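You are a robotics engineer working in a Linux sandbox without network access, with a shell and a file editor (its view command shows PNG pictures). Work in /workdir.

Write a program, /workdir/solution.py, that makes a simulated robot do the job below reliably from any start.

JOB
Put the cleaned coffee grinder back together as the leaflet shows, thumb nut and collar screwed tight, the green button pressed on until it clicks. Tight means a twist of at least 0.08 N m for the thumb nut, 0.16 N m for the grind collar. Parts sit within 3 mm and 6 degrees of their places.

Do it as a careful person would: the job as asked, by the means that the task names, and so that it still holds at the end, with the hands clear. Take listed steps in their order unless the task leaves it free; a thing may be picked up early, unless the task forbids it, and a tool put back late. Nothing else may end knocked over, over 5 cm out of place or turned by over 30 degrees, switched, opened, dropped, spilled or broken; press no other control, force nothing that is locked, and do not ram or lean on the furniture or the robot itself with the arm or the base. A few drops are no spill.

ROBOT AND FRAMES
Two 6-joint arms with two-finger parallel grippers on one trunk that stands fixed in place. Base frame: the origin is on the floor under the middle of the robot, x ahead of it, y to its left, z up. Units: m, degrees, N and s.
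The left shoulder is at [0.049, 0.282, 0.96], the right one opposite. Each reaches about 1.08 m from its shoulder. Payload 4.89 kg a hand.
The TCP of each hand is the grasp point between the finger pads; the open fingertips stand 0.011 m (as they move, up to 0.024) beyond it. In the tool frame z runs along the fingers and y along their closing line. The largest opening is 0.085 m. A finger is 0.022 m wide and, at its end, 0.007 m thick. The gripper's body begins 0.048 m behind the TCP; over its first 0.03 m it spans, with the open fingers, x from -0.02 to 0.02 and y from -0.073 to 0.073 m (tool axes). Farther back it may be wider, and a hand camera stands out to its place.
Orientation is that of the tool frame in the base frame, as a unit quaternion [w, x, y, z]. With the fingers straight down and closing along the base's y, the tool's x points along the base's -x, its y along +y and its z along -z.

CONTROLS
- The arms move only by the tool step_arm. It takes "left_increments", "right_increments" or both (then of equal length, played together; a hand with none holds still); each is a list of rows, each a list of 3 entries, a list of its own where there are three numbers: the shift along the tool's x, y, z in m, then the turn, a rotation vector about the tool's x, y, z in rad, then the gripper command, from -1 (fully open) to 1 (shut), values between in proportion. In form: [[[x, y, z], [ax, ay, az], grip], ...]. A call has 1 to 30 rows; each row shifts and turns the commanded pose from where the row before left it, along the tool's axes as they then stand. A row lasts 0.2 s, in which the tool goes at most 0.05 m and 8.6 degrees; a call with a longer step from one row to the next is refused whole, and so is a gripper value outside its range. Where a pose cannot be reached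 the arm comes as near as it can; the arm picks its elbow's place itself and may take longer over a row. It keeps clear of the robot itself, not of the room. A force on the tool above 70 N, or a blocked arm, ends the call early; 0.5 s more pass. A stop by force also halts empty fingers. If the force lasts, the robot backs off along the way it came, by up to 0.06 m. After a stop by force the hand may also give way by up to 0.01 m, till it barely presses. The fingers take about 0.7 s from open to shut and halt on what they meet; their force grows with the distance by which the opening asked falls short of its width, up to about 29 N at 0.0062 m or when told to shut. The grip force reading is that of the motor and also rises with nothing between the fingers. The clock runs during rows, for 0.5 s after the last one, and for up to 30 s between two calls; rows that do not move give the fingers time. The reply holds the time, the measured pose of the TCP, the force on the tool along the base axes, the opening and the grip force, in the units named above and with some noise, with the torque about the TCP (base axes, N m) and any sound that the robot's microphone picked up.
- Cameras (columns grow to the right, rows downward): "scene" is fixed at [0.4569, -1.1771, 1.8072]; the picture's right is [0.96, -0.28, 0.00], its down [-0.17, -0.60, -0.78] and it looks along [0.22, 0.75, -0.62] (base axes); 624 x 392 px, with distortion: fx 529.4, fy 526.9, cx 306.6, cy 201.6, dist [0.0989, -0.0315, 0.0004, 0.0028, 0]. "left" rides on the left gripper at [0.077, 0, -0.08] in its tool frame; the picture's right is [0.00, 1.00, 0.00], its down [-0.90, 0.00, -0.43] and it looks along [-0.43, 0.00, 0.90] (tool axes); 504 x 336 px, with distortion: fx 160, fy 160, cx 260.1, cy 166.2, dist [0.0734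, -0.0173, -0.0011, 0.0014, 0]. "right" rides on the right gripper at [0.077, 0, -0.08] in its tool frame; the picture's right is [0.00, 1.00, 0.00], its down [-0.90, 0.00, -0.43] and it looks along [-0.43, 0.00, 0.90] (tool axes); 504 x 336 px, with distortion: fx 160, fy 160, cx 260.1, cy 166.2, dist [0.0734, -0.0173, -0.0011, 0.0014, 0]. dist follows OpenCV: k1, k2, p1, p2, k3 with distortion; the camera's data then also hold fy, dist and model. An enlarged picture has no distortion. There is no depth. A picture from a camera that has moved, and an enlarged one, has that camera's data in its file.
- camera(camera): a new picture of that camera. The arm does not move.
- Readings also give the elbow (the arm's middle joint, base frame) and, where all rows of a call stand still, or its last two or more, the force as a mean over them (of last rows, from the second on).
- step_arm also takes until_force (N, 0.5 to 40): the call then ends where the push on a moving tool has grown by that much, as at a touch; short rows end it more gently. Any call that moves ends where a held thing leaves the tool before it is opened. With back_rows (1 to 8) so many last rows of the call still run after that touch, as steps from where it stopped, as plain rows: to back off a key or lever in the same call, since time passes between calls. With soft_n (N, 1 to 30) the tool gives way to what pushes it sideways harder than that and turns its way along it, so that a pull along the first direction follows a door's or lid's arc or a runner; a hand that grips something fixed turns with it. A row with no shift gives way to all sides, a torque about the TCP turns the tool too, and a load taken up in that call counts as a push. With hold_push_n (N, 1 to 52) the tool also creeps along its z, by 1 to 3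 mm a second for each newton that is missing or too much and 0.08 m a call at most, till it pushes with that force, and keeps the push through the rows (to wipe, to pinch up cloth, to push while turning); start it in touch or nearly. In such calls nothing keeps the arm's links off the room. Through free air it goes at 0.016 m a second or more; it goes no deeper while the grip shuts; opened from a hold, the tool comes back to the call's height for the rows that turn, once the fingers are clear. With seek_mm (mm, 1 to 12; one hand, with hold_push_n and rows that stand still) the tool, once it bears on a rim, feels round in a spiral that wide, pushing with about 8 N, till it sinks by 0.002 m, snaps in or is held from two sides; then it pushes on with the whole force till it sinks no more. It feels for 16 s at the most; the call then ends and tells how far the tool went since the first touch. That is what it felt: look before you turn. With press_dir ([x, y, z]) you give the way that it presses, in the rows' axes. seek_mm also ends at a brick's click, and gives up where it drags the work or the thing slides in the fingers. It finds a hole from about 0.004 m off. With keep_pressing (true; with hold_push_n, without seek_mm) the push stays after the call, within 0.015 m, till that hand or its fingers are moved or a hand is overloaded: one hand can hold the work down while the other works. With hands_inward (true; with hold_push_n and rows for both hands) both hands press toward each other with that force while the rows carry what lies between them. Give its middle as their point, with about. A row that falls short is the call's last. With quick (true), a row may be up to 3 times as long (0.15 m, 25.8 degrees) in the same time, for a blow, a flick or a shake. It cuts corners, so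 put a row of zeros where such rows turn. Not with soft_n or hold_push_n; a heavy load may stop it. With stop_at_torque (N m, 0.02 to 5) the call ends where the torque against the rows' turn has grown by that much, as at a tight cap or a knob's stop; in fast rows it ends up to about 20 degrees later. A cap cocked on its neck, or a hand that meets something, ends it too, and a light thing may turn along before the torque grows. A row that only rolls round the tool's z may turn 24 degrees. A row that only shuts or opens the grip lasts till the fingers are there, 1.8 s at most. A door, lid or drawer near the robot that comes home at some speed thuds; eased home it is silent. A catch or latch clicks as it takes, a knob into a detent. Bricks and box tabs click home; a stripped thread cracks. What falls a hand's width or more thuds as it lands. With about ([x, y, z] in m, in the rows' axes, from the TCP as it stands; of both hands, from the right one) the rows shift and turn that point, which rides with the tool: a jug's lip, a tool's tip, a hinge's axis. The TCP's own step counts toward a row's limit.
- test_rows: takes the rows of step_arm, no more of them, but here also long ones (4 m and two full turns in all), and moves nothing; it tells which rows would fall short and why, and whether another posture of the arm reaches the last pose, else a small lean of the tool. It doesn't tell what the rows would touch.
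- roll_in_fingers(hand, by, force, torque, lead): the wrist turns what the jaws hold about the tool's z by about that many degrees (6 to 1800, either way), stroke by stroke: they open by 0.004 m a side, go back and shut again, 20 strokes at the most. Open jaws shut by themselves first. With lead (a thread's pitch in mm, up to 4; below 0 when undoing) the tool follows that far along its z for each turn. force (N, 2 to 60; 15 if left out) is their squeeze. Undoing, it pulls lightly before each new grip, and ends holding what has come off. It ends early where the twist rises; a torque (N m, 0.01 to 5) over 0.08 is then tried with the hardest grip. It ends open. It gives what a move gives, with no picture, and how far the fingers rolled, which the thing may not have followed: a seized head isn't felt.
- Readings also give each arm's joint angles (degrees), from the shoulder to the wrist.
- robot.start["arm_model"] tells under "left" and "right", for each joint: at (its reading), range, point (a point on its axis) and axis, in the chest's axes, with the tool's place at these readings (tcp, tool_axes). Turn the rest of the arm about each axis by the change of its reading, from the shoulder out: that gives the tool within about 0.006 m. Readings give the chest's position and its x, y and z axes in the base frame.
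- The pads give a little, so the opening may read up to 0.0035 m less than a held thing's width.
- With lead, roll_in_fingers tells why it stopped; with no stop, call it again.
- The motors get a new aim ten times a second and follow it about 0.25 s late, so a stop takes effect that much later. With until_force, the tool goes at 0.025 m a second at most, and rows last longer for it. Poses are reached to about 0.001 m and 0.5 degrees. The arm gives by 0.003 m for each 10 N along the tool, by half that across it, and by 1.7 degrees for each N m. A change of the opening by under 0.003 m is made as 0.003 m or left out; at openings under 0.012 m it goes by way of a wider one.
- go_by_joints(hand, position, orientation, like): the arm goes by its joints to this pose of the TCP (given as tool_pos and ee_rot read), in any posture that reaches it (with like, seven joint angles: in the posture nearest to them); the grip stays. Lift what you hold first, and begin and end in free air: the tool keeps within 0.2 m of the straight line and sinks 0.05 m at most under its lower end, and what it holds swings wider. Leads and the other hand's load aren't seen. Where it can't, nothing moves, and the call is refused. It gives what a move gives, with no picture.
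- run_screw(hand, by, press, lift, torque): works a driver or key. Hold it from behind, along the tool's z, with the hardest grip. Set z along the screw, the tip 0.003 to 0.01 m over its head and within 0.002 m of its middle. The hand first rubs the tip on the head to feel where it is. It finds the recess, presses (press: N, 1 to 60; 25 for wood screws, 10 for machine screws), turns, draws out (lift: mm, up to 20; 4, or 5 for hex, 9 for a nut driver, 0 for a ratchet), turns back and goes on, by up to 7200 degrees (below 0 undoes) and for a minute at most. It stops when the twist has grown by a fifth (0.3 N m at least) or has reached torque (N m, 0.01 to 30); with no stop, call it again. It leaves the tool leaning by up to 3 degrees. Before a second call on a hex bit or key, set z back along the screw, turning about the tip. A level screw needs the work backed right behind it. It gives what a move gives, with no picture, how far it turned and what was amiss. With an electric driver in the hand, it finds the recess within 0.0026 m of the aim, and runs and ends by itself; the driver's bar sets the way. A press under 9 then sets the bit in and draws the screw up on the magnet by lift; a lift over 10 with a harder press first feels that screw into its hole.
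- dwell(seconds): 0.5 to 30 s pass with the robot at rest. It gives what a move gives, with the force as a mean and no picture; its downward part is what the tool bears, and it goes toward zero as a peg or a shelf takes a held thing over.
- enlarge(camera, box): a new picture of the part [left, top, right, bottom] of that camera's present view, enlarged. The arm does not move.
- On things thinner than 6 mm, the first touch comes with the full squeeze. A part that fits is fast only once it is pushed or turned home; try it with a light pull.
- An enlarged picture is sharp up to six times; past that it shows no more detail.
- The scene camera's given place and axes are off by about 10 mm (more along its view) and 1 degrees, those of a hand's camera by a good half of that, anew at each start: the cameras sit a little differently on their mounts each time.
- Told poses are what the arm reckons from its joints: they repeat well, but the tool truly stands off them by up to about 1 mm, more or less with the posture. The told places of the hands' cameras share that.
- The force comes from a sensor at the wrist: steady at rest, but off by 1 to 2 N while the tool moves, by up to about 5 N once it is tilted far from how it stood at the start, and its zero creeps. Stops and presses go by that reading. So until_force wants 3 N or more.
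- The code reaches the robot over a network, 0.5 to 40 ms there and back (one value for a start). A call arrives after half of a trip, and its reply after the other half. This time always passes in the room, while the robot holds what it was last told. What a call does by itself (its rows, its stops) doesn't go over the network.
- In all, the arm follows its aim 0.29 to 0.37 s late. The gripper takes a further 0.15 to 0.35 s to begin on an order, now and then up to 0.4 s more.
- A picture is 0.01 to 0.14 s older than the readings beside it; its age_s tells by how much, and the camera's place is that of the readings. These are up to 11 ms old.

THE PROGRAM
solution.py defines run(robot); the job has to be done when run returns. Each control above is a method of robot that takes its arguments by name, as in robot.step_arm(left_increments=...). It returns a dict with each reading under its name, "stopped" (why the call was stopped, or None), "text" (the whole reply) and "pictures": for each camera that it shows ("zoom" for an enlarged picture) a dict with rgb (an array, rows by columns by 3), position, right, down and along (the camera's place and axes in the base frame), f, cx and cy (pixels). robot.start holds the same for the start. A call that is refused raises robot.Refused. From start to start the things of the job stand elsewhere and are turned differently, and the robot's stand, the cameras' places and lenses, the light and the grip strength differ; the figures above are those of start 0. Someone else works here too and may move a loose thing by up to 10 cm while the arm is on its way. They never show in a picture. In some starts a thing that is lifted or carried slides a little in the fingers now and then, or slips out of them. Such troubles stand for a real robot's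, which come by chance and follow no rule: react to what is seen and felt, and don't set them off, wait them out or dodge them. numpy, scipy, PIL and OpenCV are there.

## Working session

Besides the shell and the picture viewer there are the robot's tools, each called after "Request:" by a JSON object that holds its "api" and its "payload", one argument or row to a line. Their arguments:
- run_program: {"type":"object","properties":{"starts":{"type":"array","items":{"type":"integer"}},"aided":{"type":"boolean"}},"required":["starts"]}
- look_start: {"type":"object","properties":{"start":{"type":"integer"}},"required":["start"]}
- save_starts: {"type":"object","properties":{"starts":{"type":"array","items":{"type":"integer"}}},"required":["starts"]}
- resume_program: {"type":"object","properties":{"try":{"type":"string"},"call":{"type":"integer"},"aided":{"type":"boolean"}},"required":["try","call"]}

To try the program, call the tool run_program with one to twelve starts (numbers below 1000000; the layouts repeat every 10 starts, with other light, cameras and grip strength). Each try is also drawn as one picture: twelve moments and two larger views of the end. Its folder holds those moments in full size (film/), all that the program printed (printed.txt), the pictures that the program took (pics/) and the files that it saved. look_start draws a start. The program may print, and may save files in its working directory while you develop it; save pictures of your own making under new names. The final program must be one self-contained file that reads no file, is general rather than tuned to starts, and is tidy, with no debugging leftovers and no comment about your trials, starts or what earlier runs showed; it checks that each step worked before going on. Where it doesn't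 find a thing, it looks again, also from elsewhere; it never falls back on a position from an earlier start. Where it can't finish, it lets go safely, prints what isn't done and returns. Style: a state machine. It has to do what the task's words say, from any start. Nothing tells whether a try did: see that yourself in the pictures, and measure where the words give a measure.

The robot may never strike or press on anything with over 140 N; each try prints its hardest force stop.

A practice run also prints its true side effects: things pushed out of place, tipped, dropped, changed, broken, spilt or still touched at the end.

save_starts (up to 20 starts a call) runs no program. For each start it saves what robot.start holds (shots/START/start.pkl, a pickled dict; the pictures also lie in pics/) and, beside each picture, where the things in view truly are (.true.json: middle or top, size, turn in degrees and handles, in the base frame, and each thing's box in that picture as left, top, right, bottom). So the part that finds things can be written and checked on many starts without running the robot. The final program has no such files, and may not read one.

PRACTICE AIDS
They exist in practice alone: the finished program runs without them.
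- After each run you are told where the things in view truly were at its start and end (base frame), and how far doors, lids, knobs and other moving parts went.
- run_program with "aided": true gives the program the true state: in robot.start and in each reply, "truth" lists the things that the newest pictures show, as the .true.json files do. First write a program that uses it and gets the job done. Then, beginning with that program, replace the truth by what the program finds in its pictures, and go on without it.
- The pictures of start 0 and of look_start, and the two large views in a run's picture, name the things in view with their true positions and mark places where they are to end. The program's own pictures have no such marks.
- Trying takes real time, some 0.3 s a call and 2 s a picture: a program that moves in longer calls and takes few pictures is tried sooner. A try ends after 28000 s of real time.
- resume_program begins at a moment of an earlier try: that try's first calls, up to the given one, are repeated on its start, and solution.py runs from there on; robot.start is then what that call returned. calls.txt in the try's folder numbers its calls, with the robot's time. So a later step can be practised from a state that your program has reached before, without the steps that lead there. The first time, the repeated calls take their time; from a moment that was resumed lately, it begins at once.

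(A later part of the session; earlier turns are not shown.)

```bash
cd /workdir; cat src/40_plan.py
```

```text
# ---------------------------------------------------------------- planning

RELAY_COST, SLIDE_COST, HOPELESS = 4.0, 5.0, 20.0
SLIDE_HOVER, TOUCH_HOVER, CUP_SLIDE = 0.05, 0.03, 30
CROSSING_HEIGHT, OPEN_HEIGHT = 0.12, 1.19


def hand_spheres(opening):
    """Spheres (x, y, z, radius) in the tool frame: those of the fingertips and those of the rest."""
    half, tip = opening / MM / 2, fingertip_reach(opening) / MM
    tips = [(x, half + 3.5, tip - z, 3.5) for x in (-8, 0, 8) for z in (3.2, 12, 23, 34)]
    tips += [(0, half + 7, tip - z, 6.5) for z in (13, 24)]
    links = np.vstack([np.linspace((7, half + 8, tip - 38, 7), (7, half + 26, tip - 51, 7), 3),
                       np.linspace((5, half + 26, tip - 51, 8), (5, 55 + half / 6, -64 - half / 1.85, 9), 4)[1:],
                       np.linspace((14, half + 7, tip - 44, 6), (14, 13, -77, 6), 4)])
    rest = np.vstack([links, links * (-1, 1, 1, 1), (0, 20, -70, 21), (0, 12, -100, 31), (-44, 8, -88, 15), (-44, 8, -104, 15)])
    middle = [(82, 0, -91, 21), (58, 0, -108, 14)] + [(0, 0, -z, 41) for z in (122, 160, 200)]
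    mirror = np.array([1, -1, 1, 1])
    return np.vstack([tips, tips * mirror]) * MM, np.vstack([rest, rest * mirror, middle]) * MM


def stack(frames):
    return np.array([frame.p for frame in frames]), np.array([frame.R for frame in frames])


def tool_angles(frame):
    return Rotation.from_matrix(frame.R @ tool_axes(0, 0)).as_euler("ZYX", True)


def angle_change(a, b, about=0.0):
    """The change of the tool's angles between two frames, with the turn about the vertical nearest to `about`."""
    return wrap(tool_angles(b) - tool_angles(a) - (about, 0, 0)) + (about, 0, 0)


def blend(a, b, rows, change):
    shares = np.arange(1, rows + 1) / rows
    turns = Rotation.from_euler("ZYX", tool_angles(a) + np.outer(shares, change), True).as_matrix() @ tool_axes(0, 0)
    return [Frame(a.p + (b.p - a.p) * share, R) for share, R in zip(shares, turns)]


@dataclass
class Load:
    """A part in the fingers, with its frame in the tool frame."""
    part: Part
    frame: Frame

    def solid(self, tool):
        return self.part.solid(tool @ self.frame)

    def edges(self, eye):
        rows, across = self.part.edges(eye), self.frame.R[1]
        squash = 0.9 * self.part.grips[0].squash * MM / (2 * self.part.radius)
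        rows[:, POINT] -= np.outer(rows[:, POINT] @ across * squash, across)
        return rows

    def spheres(self):
        rings = [np.c_[radial(np.arange(0, 360, 30)) * (r1 - 2) + UP * z, np.full(12, 2)]
                 for _, r1, z0, z1 in self.part.tubes for z in (z0 + 2, z1 - 2)]
        spheres = np.vstack(rings) * MM
        return np.c_[self.frame.out(spheres[:, :3]), spheres[:, 3]]


def grasp_frame(grip, lean):
    """The tool frame in the frame of the part that it holds."""
    axes, tip = tool_axes(0, lean), fingertip_reach(grip.width * MM)
    lead = 8.5 * np.sign(lean) if grip is FINGERTIPS else np.clip(0.4 * lean, -6, 6) * (not grip.offset)
    contact = axes @ (lead * MM, 0, tip)
    corner = axes @ (np.sign(lean) * 11 * MM, 0, tip)
    return Frame(np.array([-contact[0], grip.offset * MM, grip.height * MM - corner[2]]), axes)


def grasps(part, leans):
    """The ways to hold a part that keep the rest of the hand off it: grip, lean and tool frame."""
    for grip, lean in itertools.product(part.grips, leans):
        grasp, spheres = grasp_frame(grip, lean), hand_spheres(grip.width * MM)[1]
        if (part.solid(grasp.inverse()).distance(spheres[:, :3]) > spheres[:, 3]).all():
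            yield grip, lean, grasp


def spins(frame, angles):
    return [frame @ Frame(R=R) for R in turn("z", angles)]


@dataclass
class Station:
    """Where a part is taken or put: its frame there and its shifts on the way in, the last one first."""
    frame: Frame
    track: list
    taking: bool = False
    keyed: bool = False


@dataclass
class Room:
    """Where things stand, as far as it is known."""
    grinder: Frame = None
    leaflet: Frame = None
    wall: Frame = None
    loose: dict = field(default_factory=dict)
    fitted: tuple = ()

    @property
    def counter(self):
        return self.grinder.p[2]

    def seat(self, part):
        return self.grinder @ Frame(np.array(part.seat) * MM)

    def seat_station(self, part, grip):
        clear = max(part.entry + 12, part.height / MM - grip.height + 12)
        track = [(0, 0, grip.release), (0, 0, (grip.release + clear) / 2), (0, 0, clear)]
        if part is CUP:
            track += [(CUP_SLIDE, 0, 0), (CUP_SLIDE, 0, 18)]
        return Station(self.seat(part), np.array(track) @ self.grinder.R.T * MM, keyed=part is RING)

    def at_step(self, part):
        """The room as it will be when it is this part's turn."""
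        before = LEAFLET_ORDER[:LEAFLET_ORDER.index(part)]
        return replace(self, fitted=before, loose={p: frame for p, frame in self.loose.items() if p not in before})

    def solids(self, without=None):
        solids = [Solid(self.grinder, GRINDER_BOXES, () if without is CHAMBER else GRINDER_TUBES)]
        solids += [part.solid(self.seat(part)) for part in self.fitted if part is not without]
        solids += [Solid(frame, tubes=part.tubes, margin=4 * MM) for part, frame in self.loose.items() if part is not without]
        if self.leaflet:
            solids.append(leaflet_solid(self.leaflet))
        return solids

    def edges(self, eye):
        """The edges in sight of the grinder and of the part that bears the next one, in the grinder's frame."""
        seats = {part: Frame(np.array(part.seat) * MM) for part in self.fitted}
        groups = {None: grinder_edges(eye)}
        for part in [part for part in self.fitted if part.bears][-1:]:
            groups[part] = part.edges(seats[part].into(eye))
            groups[part][:, POINT] += seats[part].p
        return np.vstack([rows[~hidden(rows[:, POINT], eye, [p.solid(seats[p]) for p in seats if p is not owner])]
                          for owner, rows in groups.items()])

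    def clearance(self, points, solids):
        gap = points[..., 2] - self.counter
        if self.wall:
            gap = np.minimum(gap, -self.wall.into(points)[..., 0] - 5 * MM)
        for solid in solids:
            near = np.linalg.norm(points - solid.frame.p, axis=-1) < solid.size + 0.1
            gap[near] = np.minimum(gap[near], solid.distance(points[near]))
        return gap

    def inset(self, points):
        """How far points lie behind the counter's front edge."""
        return self.wall.into(points)[..., 0] + COUNTER_DEPTH

    def free_spots(self, part):
        """Bare places on the counter, the roomy ones between the arms first."""
        spots = grid(np.arange(0.6, 0.92, 0.04), self.grinder.p[1] + span(0.4, 0.04), [self.counter])
        flat = np.min([solid.distance(spots) for solid in self.solids(part)], 0) - part.radius
        merit = np.minimum(flat, 0.07) - 0.1 * np.abs(spots[:, 1]) - 0.1 * spots[:, 0]
        return [Frame(spots[i]) for i in np.argsort(-merit) if flat[i] > 0.025 and self.inset(spots[i]) > 0.07]

    def can_slide_grinder(self, goal):
        rim = grid(np.linspace(-60, 140, 11), span(70, 17.5), [14]) * MM
        points = np.vstack([frame.out(rim) for frame in slide(self.grinder, goal, 6)])
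        others = [solid.distance(points).min() for solid in self.solids()[1 + len(self.fitted):]]
        return (min(others, default=1) > 0.012 and self.wall.into(points)[:, 0].max() < -0.02
                and self.inset(goal.out(rim)).min() > 0.02)


def slide(a, b, steps):
    return [Frame(a.p + (b.p - a.p) * share, turn("z", wrap(b.yaw - a.yaw) * share) @ a.R)
            for share in np.arange(1, steps + 1) / steps]


def loose_station(part, grip, frame, taking):
    clear = part.height - grip.height * MM + 0.025
    return Station(frame, np.outer([0 if taking else 3 * MM, clear / 2, clear], UP), taking)


class Planner:
    """Judges tool poses for one arm and finds ways between them."""

    def __init__(self, arm, room, without=None):
        self.kinematics, self.room, self.solids = arm.kinematics, room, room.solids(without)

    def costs(self, p, R, opening, load=None):
        """A cost for each tool pose: 0 with room and reach to spare, infinite where it cannot be taken."""
        spare, _, roll, (centre, knuckle, forearm_end, elbow) = self.kinematics.solve(p, R)
        cost = 3 * ramp(spare, 0.04, 0.008) ** 2 + ramp(np.abs(roll), 160, 173)
        cost[(spare < 0.008) | (np.abs(roll) > 173)] = np.inf
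        alive = np.isfinite(cost)
        tips, rest = hand_spheres(opening)
        groups = [(tips, -0.001, 0.0), (rest, 0.002, 0.014)] + ([(load.spheres(), 0.005, 0.015)] if load else [])
        groups = [(p[alive, None] + spheres[:, :3] @ R[alive].swapaxes(1, 2), spheres[:, 3], least, ample)
                  for spheres, least, ample in groups]
        arm = np.stack([centre, knuckle, *np.linspace(forearm_end, elbow, 6)], 1)[alive]
        for points, radii, least, ample in groups + [(arm, 0.06, 0.005, 0.03)]:
            gap = (self.room.clearance(points, self.solids) - radii).min(1)
            cost[alive] += np.where(gap < least, np.inf, 2 * ramp(gap, ample, least) ** 2)
        return cost

    def station_costs(self, station, grip, grasp):
        """For each spin of the part, the worst cost of the tool's poses along the station's track."""
        p, R = stack([frame @ grasp for frame in spins(station.frame, SPINS)])
        worst = np.zeros(len(p))
        for shift in station.track:
            alive = np.isfinite(worst)
            if alive.any():
                cost = self.costs(p[alive] + shift, R[alive], grip.wide if station.taking else grip.slack)
                worst[alive] = np.maximum(worst[alive], cost)
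        return worst

    def vantage(self, hover, opening, load):
        """A pose near the hovering one from which the camera sees the seat of the held part."""
        shifts = np.unique([radial(angle) * out + UP * rise for angle in range(0, 360, 45)
                            for out in (0, 0.02, 0.04, 0.07, 0.1) for rise in (0, 0.02, 0.05)], axis=0)
        poses = [hover.shifted(shift) for shift in shifts]
        points = self.room.seat(load.part).out(radial(np.arange(0, 360, 20)) * load.part.radius)
        covered = [hidden(points, pose.out(CAMERA_MOUNT.p), [hand_solid(pose, opening), load.solid(pose)]).mean()
                   for pose in poses]
        costs = self.costs(*stack(poses), opening, load) + 20 * np.linalg.norm(shifts, axis=1) + 6 * np.array(covered)
        return poses[costs.argmin()] if np.isfinite(costs.min()) else hover

    def yaw_change(self, a, b):
        """The turn about the vertical from one pose to another that the wrist's roll allows."""
        _, pan, roll, _ = self.kinematics.solve(*stack([a, b]))
        return np.diff(pan + roll)[0]

    def leg(self, a, b):
        """Frames one row apart from one pose to another."""
        change = angle_change(a, b, self.yaw_change(a, b))
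        rows = int(max(np.linalg.norm(b.p - a.p) / TRAVEL_STEP, np.linalg.norm(change) / TURN_STEP)) + 1
        return blend(a, b, rows, change)

    def way_out(self, start, opening, load):
        """The nearest pose over or behind the start that counts as free."""
        back = unit((self.kinematics.base - start.p) * (1, 1, 0))
        steps = sorted(itertools.product(np.arange(0, 0.09, 0.005), (0, 0.005, 0.015, 0.03)), key=lambda s: s[0] + 3 * s[1])
        poses = [start.shifted(rise * UP + draw * back) for rise, draw in steps]
        return poses[np.isfinite(self.costs(*stack(poses), opening, load)).argmax()]

    def retreat(self, start, opening, load):
        """Poses half a row apart that lead up and then back into the open, as far as the way is free."""
        back, slopes = unit((self.kinematics.base - start.p) * (1, 1, 0)), np.linspace(0, np.pi / 2, 7)
        steps = (np.outer(np.cos(slopes), UP) + np.outer(np.sin(slopes), back)) * TRAVEL_STEP / 2
        poses = [start]
        while poses[-1].p[2] < OPEN_HEIGHT or (self.kinematics.base - poses[-1].p) @ back > 0.45:
            options = [poses[-1].shifted(step) for step in steps]
            costs = self.costs(*stack(options), opening, load) + slopes * (0.3 if poses[-1].p[2] < OPEN_HEIGHT else -0.3)
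            if not np.isfinite(costs.min()):
                break
            poses.append(options[costs.argmin()])
        return poses

    def route(self, start, goal, opening, load=None):
        """The shortest free way, or None. It crosses over the tops of the loose parts if it can."""
        def length(pair):
            a, b = ups[pair[0]].p, downs[pair[1]].p
            low = max(self.room.counter + CROSSING_HEIGHT - min(a[2], b[2]), 0) * (np.linalg.norm((a - b)[:2]) > 0.05)
            return sum(pair) * TRAVEL_STEP / 2 + np.linalg.norm(a - b) + 5 * low

        limit = min(self.costs(*stack([start, goal]), opening, load).max() + 1.5, 9)
        ups, downs = (self.retreat(end, opening, load) for end in (start, goal))
        for up, down in sorted(itertools.product(range(0, len(ups), 2), range(0, len(downs), 2)), key=length):
            across = self.leg(ups[up], downs[down])
            halfway = [Frame((a.p + b.p) / 2, b.R) for a, b in zip([ups[up], *across], across)]
            if self.costs(*stack(across + halfway), opening, load).max() <= limit:
                return ups[2:up + 1:2] + across + downs[:down:2][::-1]
        return None


def awkwardness(grip, lean):
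    return grip.cost + ((lean + 3) / 25) ** 2


@dataclass
class Move:
    """Which arm takes a part, how it holds it, and the spot where it sets it down if not on its seat."""
    cost: float
    arm: "Arm" = None
    grip: Grip = None
    grasp: Frame = None
    spot: Frame = None


def cheapest(options):
    return min(options, key=lambda option: option.cost)


def direct_move(room, arms, part, source, spot=None):
    best = Move(np.inf)
    for (grip, lean, grasp), arm in itertools.product(grasps(part, LEANS), arms):
        if awkwardness(grip, lean) < best.cost:
            planner = Planner(arm, room, part)
            target = loose_station(part, grip, spot, False) if spot else room.seat_station(part, grip)
            take = planner.station_costs(loose_station(part, grip, source, True), grip, grasp)
            put = planner.station_costs(target, grip, grasp)
            swing = np.abs(wrap(source.yaw + SPINS[:, None] - target.frame.yaw - SPINS)) / 600
            if target.keyed:
                swing[(SPINS[:, None] - SPINS) % 180 != 0] = np.inf
            cost = take + (put + swing).min(1) + awkwardness(grip, lean)
            best = cheapest([best, Move(cost.min(), arm, grip, Frame(R=turn("z", SPINS[cost.argmin()])) @ grasp, spot)])
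    return best


def plan_move(room, arms, part):
    """The best move to the part's seat, or to a spot on the counter from which the seat is easier to reach."""
    best = direct_move(room, arms, part, room.loose[part])
    for spot in room.free_spots(part)[:12:2] if best.cost > RELAY_COST else ():
        first = direct_move(room, arms, part, room.loose[part], spot)
        first.cost += RELAY_COST + direct_move(room, arms, part, spot).cost
        best = cheapest([best, first])
    return best


def hardship(room, arms, part, taking):
    """The cost of the easiest way to take a part, or to seat it."""
    best, room = HOPELESS, room.at_step(part)
    for (grip, lean, grasp), arm in itertools.product(grasps(part, LEANS), arms):
        if awkwardness(grip, lean) < best - 0.2:
            station = loose_station(part, grip, room.loose[part], True) if taking else room.seat_station(part, grip)
            best = min(best, awkwardness(grip, lean) + Planner(arm, room, part).station_costs(station, grip, grasp).min())
    return best


def plan_press(room, arms, part):
    """An arm, rather the first, and its tool frame with the shut fingertips on top of the part."""
    best, station = (np.inf, None, None), Station(room.seat(part).shifted(part.height * UP), np.outer([0, TOUCH_HOVER], UP))
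    for lean, arm in itertools.product(LEANS, arms):
        grasp = grasp_frame(FINGERTIPS, lean)
        cost = Planner(arm, room, part).station_costs(station, FINGERTIPS, grasp)
        cost += awkwardness(FINGERTIPS, lean) + 0.5 * arms.index(arm)
        if cost.min() < best[0]:
            best = cost.min(), arm, spins(station.frame, SPINS)[cost.argmin()] @ grasp
    return best[1:]


def plan_slide(room, arms):
    """A move of the grinder by its chamber that is worth its while, where the hands have too little room."""
    steps = [(part, True) for part in room.loose]
    steps += [(part, False) for part in (BUTTON, CUP, GUARD, LID) if part not in room.fitted]
    costs = {step: hardship(room, arms, *step) for step in steps}
    steps.sort(key=lambda step: -costs[step])
    best = Move(sum(costs.values()) - SLIDE_COST)
    if costs[steps[0]] < SLIDE_COST:
        return best
    middle, shifts = room.grinder.out((0.02, 0, 0)), radial(np.arange(0, 360, 45))
    for angle, shift in itertools.product((0, -22, 22, -45, 45), np.vstack([0 * UP, 0.035 * shifts, 0.07 * shifts])):
        goal = room.grinder.swung(middle, angle).shifted(shift)
        cost = (angle / 25) ** 2 + (np.linalg.norm(shift) / 0.04) ** 2 if room.can_slide_grinder(goal) else np.inf
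        for step in steps:
            if cost < best.cost:
                cost += hardship(replace(room, grinder=goal), arms, *step)
        for (grip, lean, grasp), arm, spin in itertools.product(grasps(CHAMBER, LEANS), arms, (-90, 90)):
            if cost + awkwardness(grip, lean) / 2 < best.cost:
                grasp = Frame(R=turn("z", spin)) @ grasp
                worst = max(Planner(arm, replace(room, grinder=frame), CHAMBER).costs(
                    *stack([frame @ grasp, (frame @ grasp).shifted(SLIDE_HOVER * UP)]), grip.wide).max()
                    for frame in (room.grinder, goal))
                best = cheapest([best, Move(cost + (awkwardness(grip, lean) + worst) / 2, arm, grip, grasp, goal)])
    return best


def plan_stroke(room, arms, part):
    """An arm, rather the first, and its tool frames, a row apart, for a long clockwise stroke round a screwed part."""
    best, station = (np.inf, None, None), Station(room.seat(part).shifted(1.5 * MM * UP), np.outer([0, 0.035], UP))
    for (grip, lean, grasp), arm in itertools.product(grasps(part, LEANS), arms):
        costs = Planner(arm, room, part).station_costs(station, grip, grasp)
        for rows in (24, 18, 14, 10, 6):
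            windows = (np.arange(len(SPINS))[:, None] - np.arange(rows + 1)) % len(SPINS)
            cost = costs[windows].max(1) + awkwardness(grip, lean) + 30 / rows + 0.5 * arms.index(arm)
            if cost.min() < best[0]:
                best = cost.min(), arm, [frame @ grasp for frame in spins(station.frame, SPINS[windows[cost.argmin()]])]
    return best[1:]
```

```bash
cd /workdir; cat src/50_arm.py src/60_job.py
```

```text
# ---------------------------------------------------------------- an arm with its hand and camera

class Arm:
    def __init__(self, robot, side):
        self.robot, self.side = robot, side
        self.outward = 1 if side == "left" else -1
        self.reply = robot.start
        self.kinematics = Kinematics(robot.start["arm_model"][side], np.array(robot.start["chest position"]))
        self.lens = robot.start["pictures"][side]
        self.mount = CAMERA_MOUNT
        self.grip = -1.0
        self.sounds = ""

    def read(self, name):
        return np.array(self.reply[f"{self.side}_{name}"], float)

    @property
    def pose(self):
        return Frame(self.read("tool_pos"), Rotation.from_quat(np.roll(self.read("ee_rot"), -1)).as_matrix())

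    @property
    def opening(self):
        return float(self.read("grip_width"))

    @property
    def force(self):
        return self.read("mean force" if f"{self.side}_mean force" in self.reply else "wrist_force")

    def follow(self, frames, rest=0, **options):
        """Takes the tool through the frames, one a row, then rests some rows. Returns why it stopped, if it did."""
        rows = [[a.into(b.p).tolist(), Rotation.from_matrix(a.R.T @ b.R).as_rotvec().tolist(), self.grip]
                for a, b in zip([self.pose, *frames], frames)]
        rows += [[[0.0] * 3, [0.0] * 3, self.grip]] * rest
        for first in range(0, len(rows), 30):
            self.reply = self.robot.step_arm(**{f"{self.side}_increments": rows[first:first + 30]}, **options)
            self.sounds += str(self.reply.get("heard", ""))
            if self.reply["stopped"]:
                break
        return self.reply["stopped"]

    def go(self, goal, step=0.02, start=None, **options):
        """Goes to a pose in a straight line; with a start, along the line from there."""
        start = start or self.pose
        change = angle_change(start, goal)
        rows = int(max(np.linalg.norm(goal.p - start.p) / step, np.linalg.norm(change) / TURN_STEP)) + 1
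        return self.follow(blend(start, goal, rows, change), **options)

    def shift(self, by, step=0.02, **options):
        return self.go(self.pose.shifted(by), step, **options)

    def bear_on(self, way, force, frames=(), rest=5, **options):
        """Follows the frames while the tool presses the given way."""
        return self.follow(frames, rest, hold_push_n=force, press_dir=(way @ self.pose.R).tolist(), **options)

    def twist(self, centre):
        """The torque on the tool about the vertical through a point."""
        return (self.read("wrist_torque") + np.cross(self.pose.p - centre, self.force))[2]

    def steady_twist(self, centre):
        values = []
        for _ in range(3):
            self.follow([], rest=2)
            values.append(self.twist(centre))
        return np.mean(values)

    def set_fingers(self, opening):
        self.grip = float(np.clip(1 - 2 * opening / FULL_OPENING, -1, 1))
        self.follow([], rest=3)

    def zoom(self, point, radius):
        """An enlarged picture of a ball round the point."""
        lens = View(self.lens, self.pose @ self.mount)
        half = lens.size / 2 * np.clip(2 * radius * lens.pixels_per_metre(point) / lens.size[1], 1 / 6, 1)
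        middle = np.clip(lens.project(point), half, lens.size - half)
        box = np.clip(np.r_[middle - half, middle + half], 0, np.tile(lens.size, 2))
        return self.robot.enlarge(camera=self.side, box=box.tolist())["pictures"]["zoom"]

    def look(self, point=None, radius=None, blockers=()):
        """A view from the hand's camera: the whole of it, or enlarged round a point."""
        picture = self.zoom(point, radius) if radius else self.robot.camera(camera=self.side)["pictures"][self.side]
        tool = Frame(self.pose.p, told_camera(picture).R @ CAMERA_MOUNT.R.T)
        return View(picture, tool @ self.mount, [hand_solid(tool, self.opening), *blockers])

    def calibrate(self):
        """Measures how the camera sits on the open hand. Returns whether that worked."""
        pictures = [self.zoom(self.pose.out([0, side * 0.046, -0.01]), 0.027) for side in (-1, 1)]
        self.mount, quality = calibrate_on_fingers(pictures, CAMERA_MOUNT, self.opening)
        return quality > 0.7


# ---------------------------------------------------------------- the job

# Where the hands look from, one after the other: distance ahead, distance to either side, lean.
STANCES = ((0.72, 0.28, 15), (0.62, 0.45, 5), (0.8, 0.19, 15), (0.6, 0.2, 10))


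class State(Enum):
    CALIBRATE = auto()
    SURVEY = auto()
    SEARCH = auto()
    MAKE_ROOM = auto()
    PLAN = auto()
    APPROACH = auto()
    GRASP = auto()
    CARRY = auto()
    SET_DOWN = auto()
    ALIGN = auto()
    SLIDE_IN = auto()
    SEAT = auto()
    RELEASE = auto()
    PRESS = auto()
    SCREW = auto()
    CHECK = auto()
    RECOVER = auto()
    FINISH = auto()
    GIVE_UP = auto()
    DONE = auto()


class Trouble(Exception):
    """A step did not go as planned."""


class Assembly:
    """The state machine. Each state is the method of its name, which returns the next state."""

    def __init__(self, robot):
        self.robot = robot
        self.arms = [Arm(robot, "left"), Arm(robot, "right")]
        self.room, self.middle = Room(), 0.0
        self.part = self.move = self.load = self.target = None
        self.visits = Counter()

    def run(self, state=State.CALIBRATE):
        while state is not State.DONE:
            self.visits[state, self.part] += 1
            if self.visits[state, self.part] > 6:
                state = State.GIVE_UP
            try:
                state = getattr(self, state.name.lower())()
            except (Trouble, self.robot.Refused) as trouble:
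                print(f"{state.name}{f' ({self.part.name})' if self.part else ''}: {trouble}")
                state = State.DONE if state is State.GIVE_UP else State.RECOVER

    # -- helpers

    @property
    def arm(self):
        return self.move.arm

    @property
    def arms_by_choice(self):
        return sorted(self.arms, key=lambda arm: arm is not self.arm)

    @property
    def station(self):
        part, move = self.part, self.move
        return loose_station(part, move.grip, move.spot, False) if move.spot else self.room.seat_station(part, move.grip)

    @property
    def goal(self):
        """The tool's pose with the held part at its target."""
        return self.target @ self.load.frame.inverse()

    @property
    def shortfall(self):
        """From the target to the held part, in the grinder's axes and in mm."""
        return ((self.arm.pose @ self.load.frame).p - self.target.p) @ self.room.grinder.R / MM

    def travel(self, arm, goal):
        load = self.load if self.load and arm is self.arm else None
        planner = Planner(arm, self.room)
        start = planner.way_out(arm.pose, arm.opening, load)
        if np.linalg.norm(start.p - arm.pose.p) > MM:
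            print(" way out", (start.p - arm.pose.p) / MM)  #D
            arm.go(start, 0.005, until_force=8)
        way = planner.route(start, goal, arm.opening, load)
        if way is None:
            raise Trouble("there is no free way for the arm")
        stopped = arm.follow(way, rest=2)
        if load:
            self.feel_load()
        if stopped:
            raise Trouble(stopped)

    def park(self, keep=None):
        for arm in self.arms:
            goal = Frame(np.array([0.48, 0.5 * arm.outward, 1.2]), tool_axes(15 * arm.outward, 0))
            if arm is not keep and np.linalg.norm(goal.p - arm.pose.p) > 0.02:
                self.travel(arm, goal)

    def take_stance(self, state):
        ahead, aside, lean = STANCES[(self.visits[state, self.part] - 1) % len(STANCES)]
        if any(arm.pose.p[2] < 1.18 for arm in self.arms) and self.room.grinder:
            self.park()
        goals = {arm: Frame(np.array([ahead, self.middle + aside * arm.outward, 1.19]), tool_axes(0, lean))
                 for arm in self.arms}
        for arm in sorted(goals, key=lambda arm: (arm.pose.p[1] - goals[arm].p[1]) * arm.outward):
            if np.linalg.norm(goals[arm].p - arm.pose.p) > 0.05:
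                arm.go(goals[arm], TRAVEL_STEP, rest=2)
            if arm.grip > -1:
                arm.set_fingers(FULL_OPENING)

    def feel_load(self):
        width = self.move.grip.width * MM
        if self.arm.opening < max(width - 5 * MM, width / 3):
            self.load = None
            raise Trouble("it slipped out of the fingers")

    def see_load(self):
        """Measures how the part sits in the fingers. Returns whether it has stayed where it was."""
        arm, part = self.arm, self.part
        expected = arm.pose @ self.load.frame
        view = arm.look(expected.out(UP * part.height / 2), 1.3 * part.radius + 0.016)
        frame, quality = find_in_fingers(view, self.load.edges, expected, arm.pose)
        change = expected.inverse() @ frame
        print(" in hand", (frame.p - expected.p) @ arm.pose.R / MM, round(change.tilt, 1), round(quality, 2))  #D
        if quality < 0.42:
            raise Trouble("it is not seen in the fingers")
        self.load.frame = arm.pose.inverse() @ frame
        return np.linalg.norm(change.p) < 3 * MM and change.tilt < 3

    def see_grinder(self, arm):
        """Measures the grinder's place anew from where the hand is. Returns whether it was found."""
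        room = self.room
        blockers = [part.solid(frame) for part, frame in room.loose.items()]
        if self.load:
            blockers.append(self.load.solid(arm.pose))
        seat = room.seat(self.part).p
        views = [arm.look((seat + room.grinder.out((0.02, 0, 0.12))) / 2, 0.12, blockers),
                 arm.look(seat, self.part.radius + 0.025, blockers)]
        frame, _ = best_shift(views, room.edges, room.grinder, level_shifts(6 * MM, 0.5 * MM), 0.5 * MM)
        frame, quality = fit_edges(views, room.edges, frame, (3, 3, 0.5, 0, 0, 2))
        print(" grinder", (frame.p - room.grinder.p) / MM, round(frame.yaw - room.grinder.yaw, 2), round(quality, 2))  #D
        if quality > 0.45:
            room.grinder = frame
        return quality > 0.45

    # -- states

    def calibrate(self):
        views = [View(picture, told_camera(picture)) for picture in self.robot.start["pictures"].values()]
        near = spot_red_housing(views, COUNTER_HEIGHT)
        self.middle = 0 if near is None else near[1]
        self.take_stance(State.CALIBRATE)
        return State.SURVEY if all([arm.calibrate() for arm in self.arms]) else State.CALIBRATE

    def survey(self):
        room = self.room
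        self.take_stance(State.SURVEY)
        wide = [arm.look() for arm in self.arms]
        near = spot_red_housing(wide, COUNTER_HEIGHT)
        if near is None:
            return State.SURVEY
        grinder = find_grinder([arm.look(near + 0.1 * UP, 0.18) for arm in self.arms], near, room.edges)
        if not grinder:
            return State.SURVEY
        print("grinder", grinder.p / MM, grinder.yaw)  #D
        room.grinder, self.middle = grinder, grinder.p[1]
        room.leaflet, room.wall = room.leaflet or find_leaflet(wide, grinder), room.wall or find_wall(wide, grinder)
        del self.visits[State.SURVEY, self.part], self.visits[State.SEARCH, self.part]
        return State.SEARCH

    def search(self):
        room = self.room
        self.take_stance(State.SEARCH)
        tiles = [arm.look(np.array([x, arm.pose.p[1] + y, room.counter]), 0.16, replace(room, loose={}).solids())
                 for arm in self.arms for x in (0.66, 0.93) for y in (-0.17, 0.17)]
        places = grid(np.arange(0.45, 1.15, 2 * MM), room.grinder.p[1] + span(0.75, 2 * MM), [room.counter])
        room.loose.update(find_parts(tiles, LEAFLET_ORDER[len(room.fitted):], places))
        print("missing", [p.name for p in LEAFLET_ORDER if p not in room.loose and p not in room.fitted])  #D
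        return State.PLAN if room.fitted else State.MAKE_ROOM

    def make_room(self):
        room = self.room
        move = plan_slide(room, self.arms)
        if not move.arm or self.visits[State.MAKE_ROOM, self.part] > 3:
            return State.PLAN
        arm, hold = move.arm, room.grinder @ move.grasp
        print(" slide", arm.side, (move.spot.p - room.grinder.p) / MM, move.spot.yaw - room.grinder.yaw, move.cost)  #D
        self.park(arm)
        arm.set_fingers(move.grip.wide)
        self.travel(arm, hold.shifted(SLIDE_HOVER * UP))
        if not arm.go(hold, 0.005, until_force=6):
            arm.set_fingers(0)
            arm.bear_on(UP, 11)
            way = [frame @ move.grasp for frame in slide(room.grinder, move.spot, 28)]
            arm.bear_on(UP, 11, [frame @ hold.inverse() @ arm.pose for frame in way], rest=2)
            print(" dragged", (arm.pose.p - way[-1].p) / MM, arm.force, self.robot.truth.get("grinder body"))  #D
            arm.bear_on(-UP, 3, rest=12, soft_n=1)
            print(" settled", (arm.pose.p - way[-1].p) / MM, tool_angles(arm.pose), arm.force, self.robot.truth.get("grinder body"))  #D
            arm.set_fingers(move.grip.wide)
            room.grinder = move.spot
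        arm.shift(SLIDE_HOVER * UP, 0.008)
        return State.SURVEY

    def plan(self):
        room = self.room
        if room.fitted == LEAFLET_ORDER:
            return State.FINISH
        self.part = LEAFLET_ORDER[len(room.fitted)]
        if self.part not in room.loose:
            return State.SEARCH
        self.move = plan_move(room, self.arms, self.part)
        if not self.move.arm:
            raise Trouble("no hand can take it to its seat")
        print("====", self.part.name, self.arm.side, tool_angles(room.loose[self.part] @ self.move.grasp), self.move.grip.width, round(self.move.cost, 2), self.move.spot and self.move.spot.p)  #D
        return State.APPROACH

    def approach(self):
        arm, part, move, room = self.arm, self.part, self.move, self.room
        before = room.loose[part]
        self.park(arm)
        arm.set_fingers(move.grip.wide)
        self.travel(arm, (before @ move.grasp).shifted(loose_station(part, move.grip, before, True).track[-1]))
        for radius, reach in ((1.3 * part.radius + 0.02, 0.016), (0.15, 0.13)):
            view = arm.look(before.p + UP * part.height / 2, radius, room.solids(part))
            others = {other: frame for other, frame in room.loose.items() if other is not part}
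            found = find_parts([view], [part], before.p + level_shifts(reach, 2 * MM), others)
            if found:
                break
        else:
            del room.loose[part]
            return State.SEARCH
        frame, quality = fit_edges([view], part.edges, Frame(found[part].p, before.R), (5, 5, 0, 0, 0, 0))
        room.loose[part] = frame = turn_to_tabs(view, frame) if part is RING else frame
        print(" seen", (frame.p - before.p) / MM, round(quality, 2), round(wrap(frame.yaw - before.yaw), 1))  #D
        moved = np.linalg.norm(frame.p - before.p) > 6 * MM or abs(wrap(frame.yaw - before.yaw)) > 4
        return State.PLAN if moved else State.GRASP

    def grasp(self):
        arm, part, move = self.arm, self.part, self.move
        frame = self.room.loose[part]
        goal, hover = frame @ move.grasp, loose_station(part, move.grip, frame, True).track[-1]
        arm.go(goal, 0.005, goal.shifted(hover), rest=1, until_force=6)
        if np.linalg.norm(arm.pose.p - goal.p) > 3 * MM:
            arm.go(goal.shifted(hover), 0.01)
            raise Trouble("the hand met something on its way down")
        arm.set_fingers(move.grip.width * MM if move.grip.squash else 0)
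        print(" width", arm.opening, arm.force, (arm.pose.p - goal.p) / MM)  #D
        if abs(arm.opening / MM - move.grip.width) > min(3.5, 0.67 * move.grip.width):
            arm.set_fingers(move.grip.wide)
            arm.shift(hover, 0.01)
            return State.PLAN
        self.load = Load(part, arm.pose.inverse() @ frame)
        del self.room.loose[part]
        arm.shift(hover, 0.008)
        self.feel_load()
        return State.CARRY

    def carry(self):
        arm, station, grasp = self.arm, self.station, self.load.frame.inverse()
        planner = Planner(arm, self.room)
        costs = planner.station_costs(station, self.move.grip, grasp)
        targets = spins(station.frame, SPINS)
        costs += [abs(planner.yaw_change(arm.pose, target @ grasp)) / 600 for target in targets]
        if station.keyed:
            costs[SPINS % 180 != 0] = np.inf
        if not np.isfinite(costs.min()):
            raise Trouble("it cannot be put down as it is held")
        self.target = targets[costs.argmin()]
        hover = self.goal.shifted(station.track[-1])
        self.travel(arm, hover if self.move.spot else planner.vantage(hover, arm.opening, self.load))
        return State.SET_DOWN if self.move.spot else State.ALIGN

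    def set_down(self):
        arm = self.arm
        self.see_load()
        arm.go(self.goal.shifted(0.01 * UP), 0.006)
        arm.shift(-0.016 * UP, 0.002, until_force=4)
        self.room.loose[self.part], self.load = self.target, None
        arm.set_fingers(self.move.grip.wide)
        arm.shift(self.station.track[-1], 0.01)
        return State.PLAN

    def align(self):
        before = self.room.grinder
        if not self.see_grinder(self.arm):
            raise Trouble("the grinder is not where it was")
        self.target = self.room.grinder @ before.inverse() @ self.target
        if not self.see_load():
            return State.CARRY
        self.travel(self.arm, self.goal.shifted(self.station.track[-1]))
        return State.SLIDE_IN if self.part is CUP else State.SEAT

    def slide_in(self):
        arm, front = self.arm, self.room.grinder.R[:, 0]
        start = self.goal.shifted((CUP_SLIDE * front + 2 * UP) * MM)
        arm.go(start, 0.003, until_force=5)
        print(" low", self.shortfall)  #D
        arm.go(start.shifted(-(CUP_SLIDE + 7) * MM * front), 0.0015, start, until_force=4)
        print(" in", self.shortfall)  #D
        arm.shift(3 * MM * front, rest=1)
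        arm.shift(-6 * MM * UP, 0.001, until_force=4)
        print(" down", self.shortfall)  #D
        return State.RELEASE

    def seat(self):
        arm, part, release = self.arm, self.part, self.move.grip.release
        rest = release + part.proud
        start = self.goal.shifted((part.entry + 4) * MM * UP)
        arm.go(start, 0.004)
        arm.go(self.goal.shifted((rest if release else rest - 4) * MM * UP), 0.004 if part is GUARD else 0.002, start, until_force=5)
        print(" down", self.shortfall, arm.force)  #D
        if self.shortfall[2] > rest + 2.5:
            arm.bear_on(-UP, 6, seek_mm=3)
            print(" sought", self.shortfall, arm.force)  #D
        self.feel_load()
        if self.shortfall[2] < rest + 2.5:
            return State.RELEASE
        arm.shift((self.goal.p + self.station.track[-1] - arm.pose.p) * UP, 0.005)
        return State.CARRY

    def release(self):
        arm, part = self.arm, self.part
        away = self.goal.shifted(self.station.track[2])
        self.load, self.room.loose[part] = None, self.room.seat(part).shifted(part.proud * MM * UP)
        arm.set_fingers(self.move.grip.slack)
        arm.shift((away.p - arm.pose.p) * UP, 0.008, rest=2)
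        return State.SCREW if part.pitch else State.PRESS if part.proud else State.CHECK

    def press(self):
        arm, pose = plan_press(self.room, self.arms_by_choice, self.part)
        print(" press with", arm.side, tool_angles(pose))  #D
        self.move.arm = arm
        self.park(arm)
        arm.set_fingers(0)
        self.travel(arm, pose.shifted(0.015 * UP))
        arm.sounds = ""
        arm.go(pose.shifted(-4 * MM * UP), 0.003, until_force=4)
        for force in (18, 28, 40, 52):
            arm.bear_on(-UP, force)
            print(" press", (arm.pose.p - pose.p) / MM, arm.force)  #D
            if "snap" in arm.sounds or "click" in arm.sounds:
                break
        arm.go(pose.shifted(TOUCH_HOVER * UP), 0.008)
        arm.set_fingers(self.move.grip.slack)
        if not arm.sounds:
            raise Trouble("it does not click")
        return State.CHECK

    def screw(self):
        part, room, slack = self.part, self.room, self.move.grip.slack
        arm, stroke = plan_stroke(room, self.arms_by_choice, part)
        self.move.arm, before = arm, room.grinder
        print(" stroke", arm.side, len(stroke), tool_angles(stroke[0]))  #D
        self.park(arm)
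        arm.set_fingers(slack)
        self.travel(arm, stroke[0].shifted(0.035 * UP))
        self.see_grinder(arm)
        axis, stroke = room.grinder.p, [frame.shifted(-before.p) for frame in stroke]
        arm.go(stroke[0].shifted(axis), 0.005, until_force=6)
        turned, needed, sweep = 0, 360 * part.proud / part.pitch, (len(stroke) - 1) * TURN_STEP
        while turned < needed + 1000:
            arm.set_fingers(0)
            start, step = arm.pose, TURN_STEP if turned + sweep < needed - 150 else TURN_STEP / 2
            stopped = arm.follow([start.swung(axis, -angle).shifted(-(0.3 + part.pitch * angle / 360) * MM * UP)
                                  for angle in np.arange(step, sweep + 1, step)], stop_at_torque=part.torque + 0.04)
            done = (tool_angles(start)[0] - tool_angles(arm.pose)[0] + 20) % 360 - 20
            turned, strain = turned + done, arm.force
            print(" turned", round(turned), arm.force, arm.read("wrist_torque")[2], arm.opening)  #D
            arm.set_fingers(slack)
            axis = axis + (strain - arm.force) * (1, 1, 0) * ARM_GIVE / 2
            arm.follow([frame.shifted(axis) for frame in stroke[max(0, round(done / TURN_STEP))::-1]], rest=1)
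            if stopped and self.tighten(axis):
                break
        arm.shift(0.035 * UP, 0.008, rest=2)
        return State.CHECK

    def tighten(self, axis):
        arm, enough = self.arm, 1.5 * self.part.torque + 0.08
        idle = arm.steady_twist(axis)
        arm.set_fingers(0)
        for _ in range(30):
            arm.follow([arm.pose.swung(axis, -0.8)], rest=2)
            print(round(arm.twist(axis) - idle, 2), end=" ")  #D
            tight = arm.twist(axis) - idle > enough and arm.steady_twist(axis) - idle > enough - 0.03
            if tight:
                break
        arm.set_fingers(self.move.grip.slack)
        return tight

    def check(self):
        part, room = self.part, self.room
        seat = room.seat(part)
        view = self.arm.look(seat.p + UP * part.height / 2, 1.3 * part.radius + 0.02, room.solids(part))
        frame, quality = fit_edges([view], part.edges, seat, (3, 3, 3, 4, 4, 0), reaches=(12, 7, 4, 2.5, 2.5))
        print(" sits", seat.into(frame.p) / MM, round(frame.tilt, 1), round(quality, 2))  #D
        room.fitted += (part,)
        del room.loose[part]
        return State.PLAN

    def recover(self):
        for arm in self.arms:
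            arm.look()
        if not self.load:
            self.visits[State.SEARCH, self.part] = 1
            self.search()
        return State.GIVE_UP

    def finish(self):
        self.park()
        return State.DONE

    def give_up(self):
        print("GIVE UP")
        return State.DONE


def run(robot):
    Assembly(robot).run()
```

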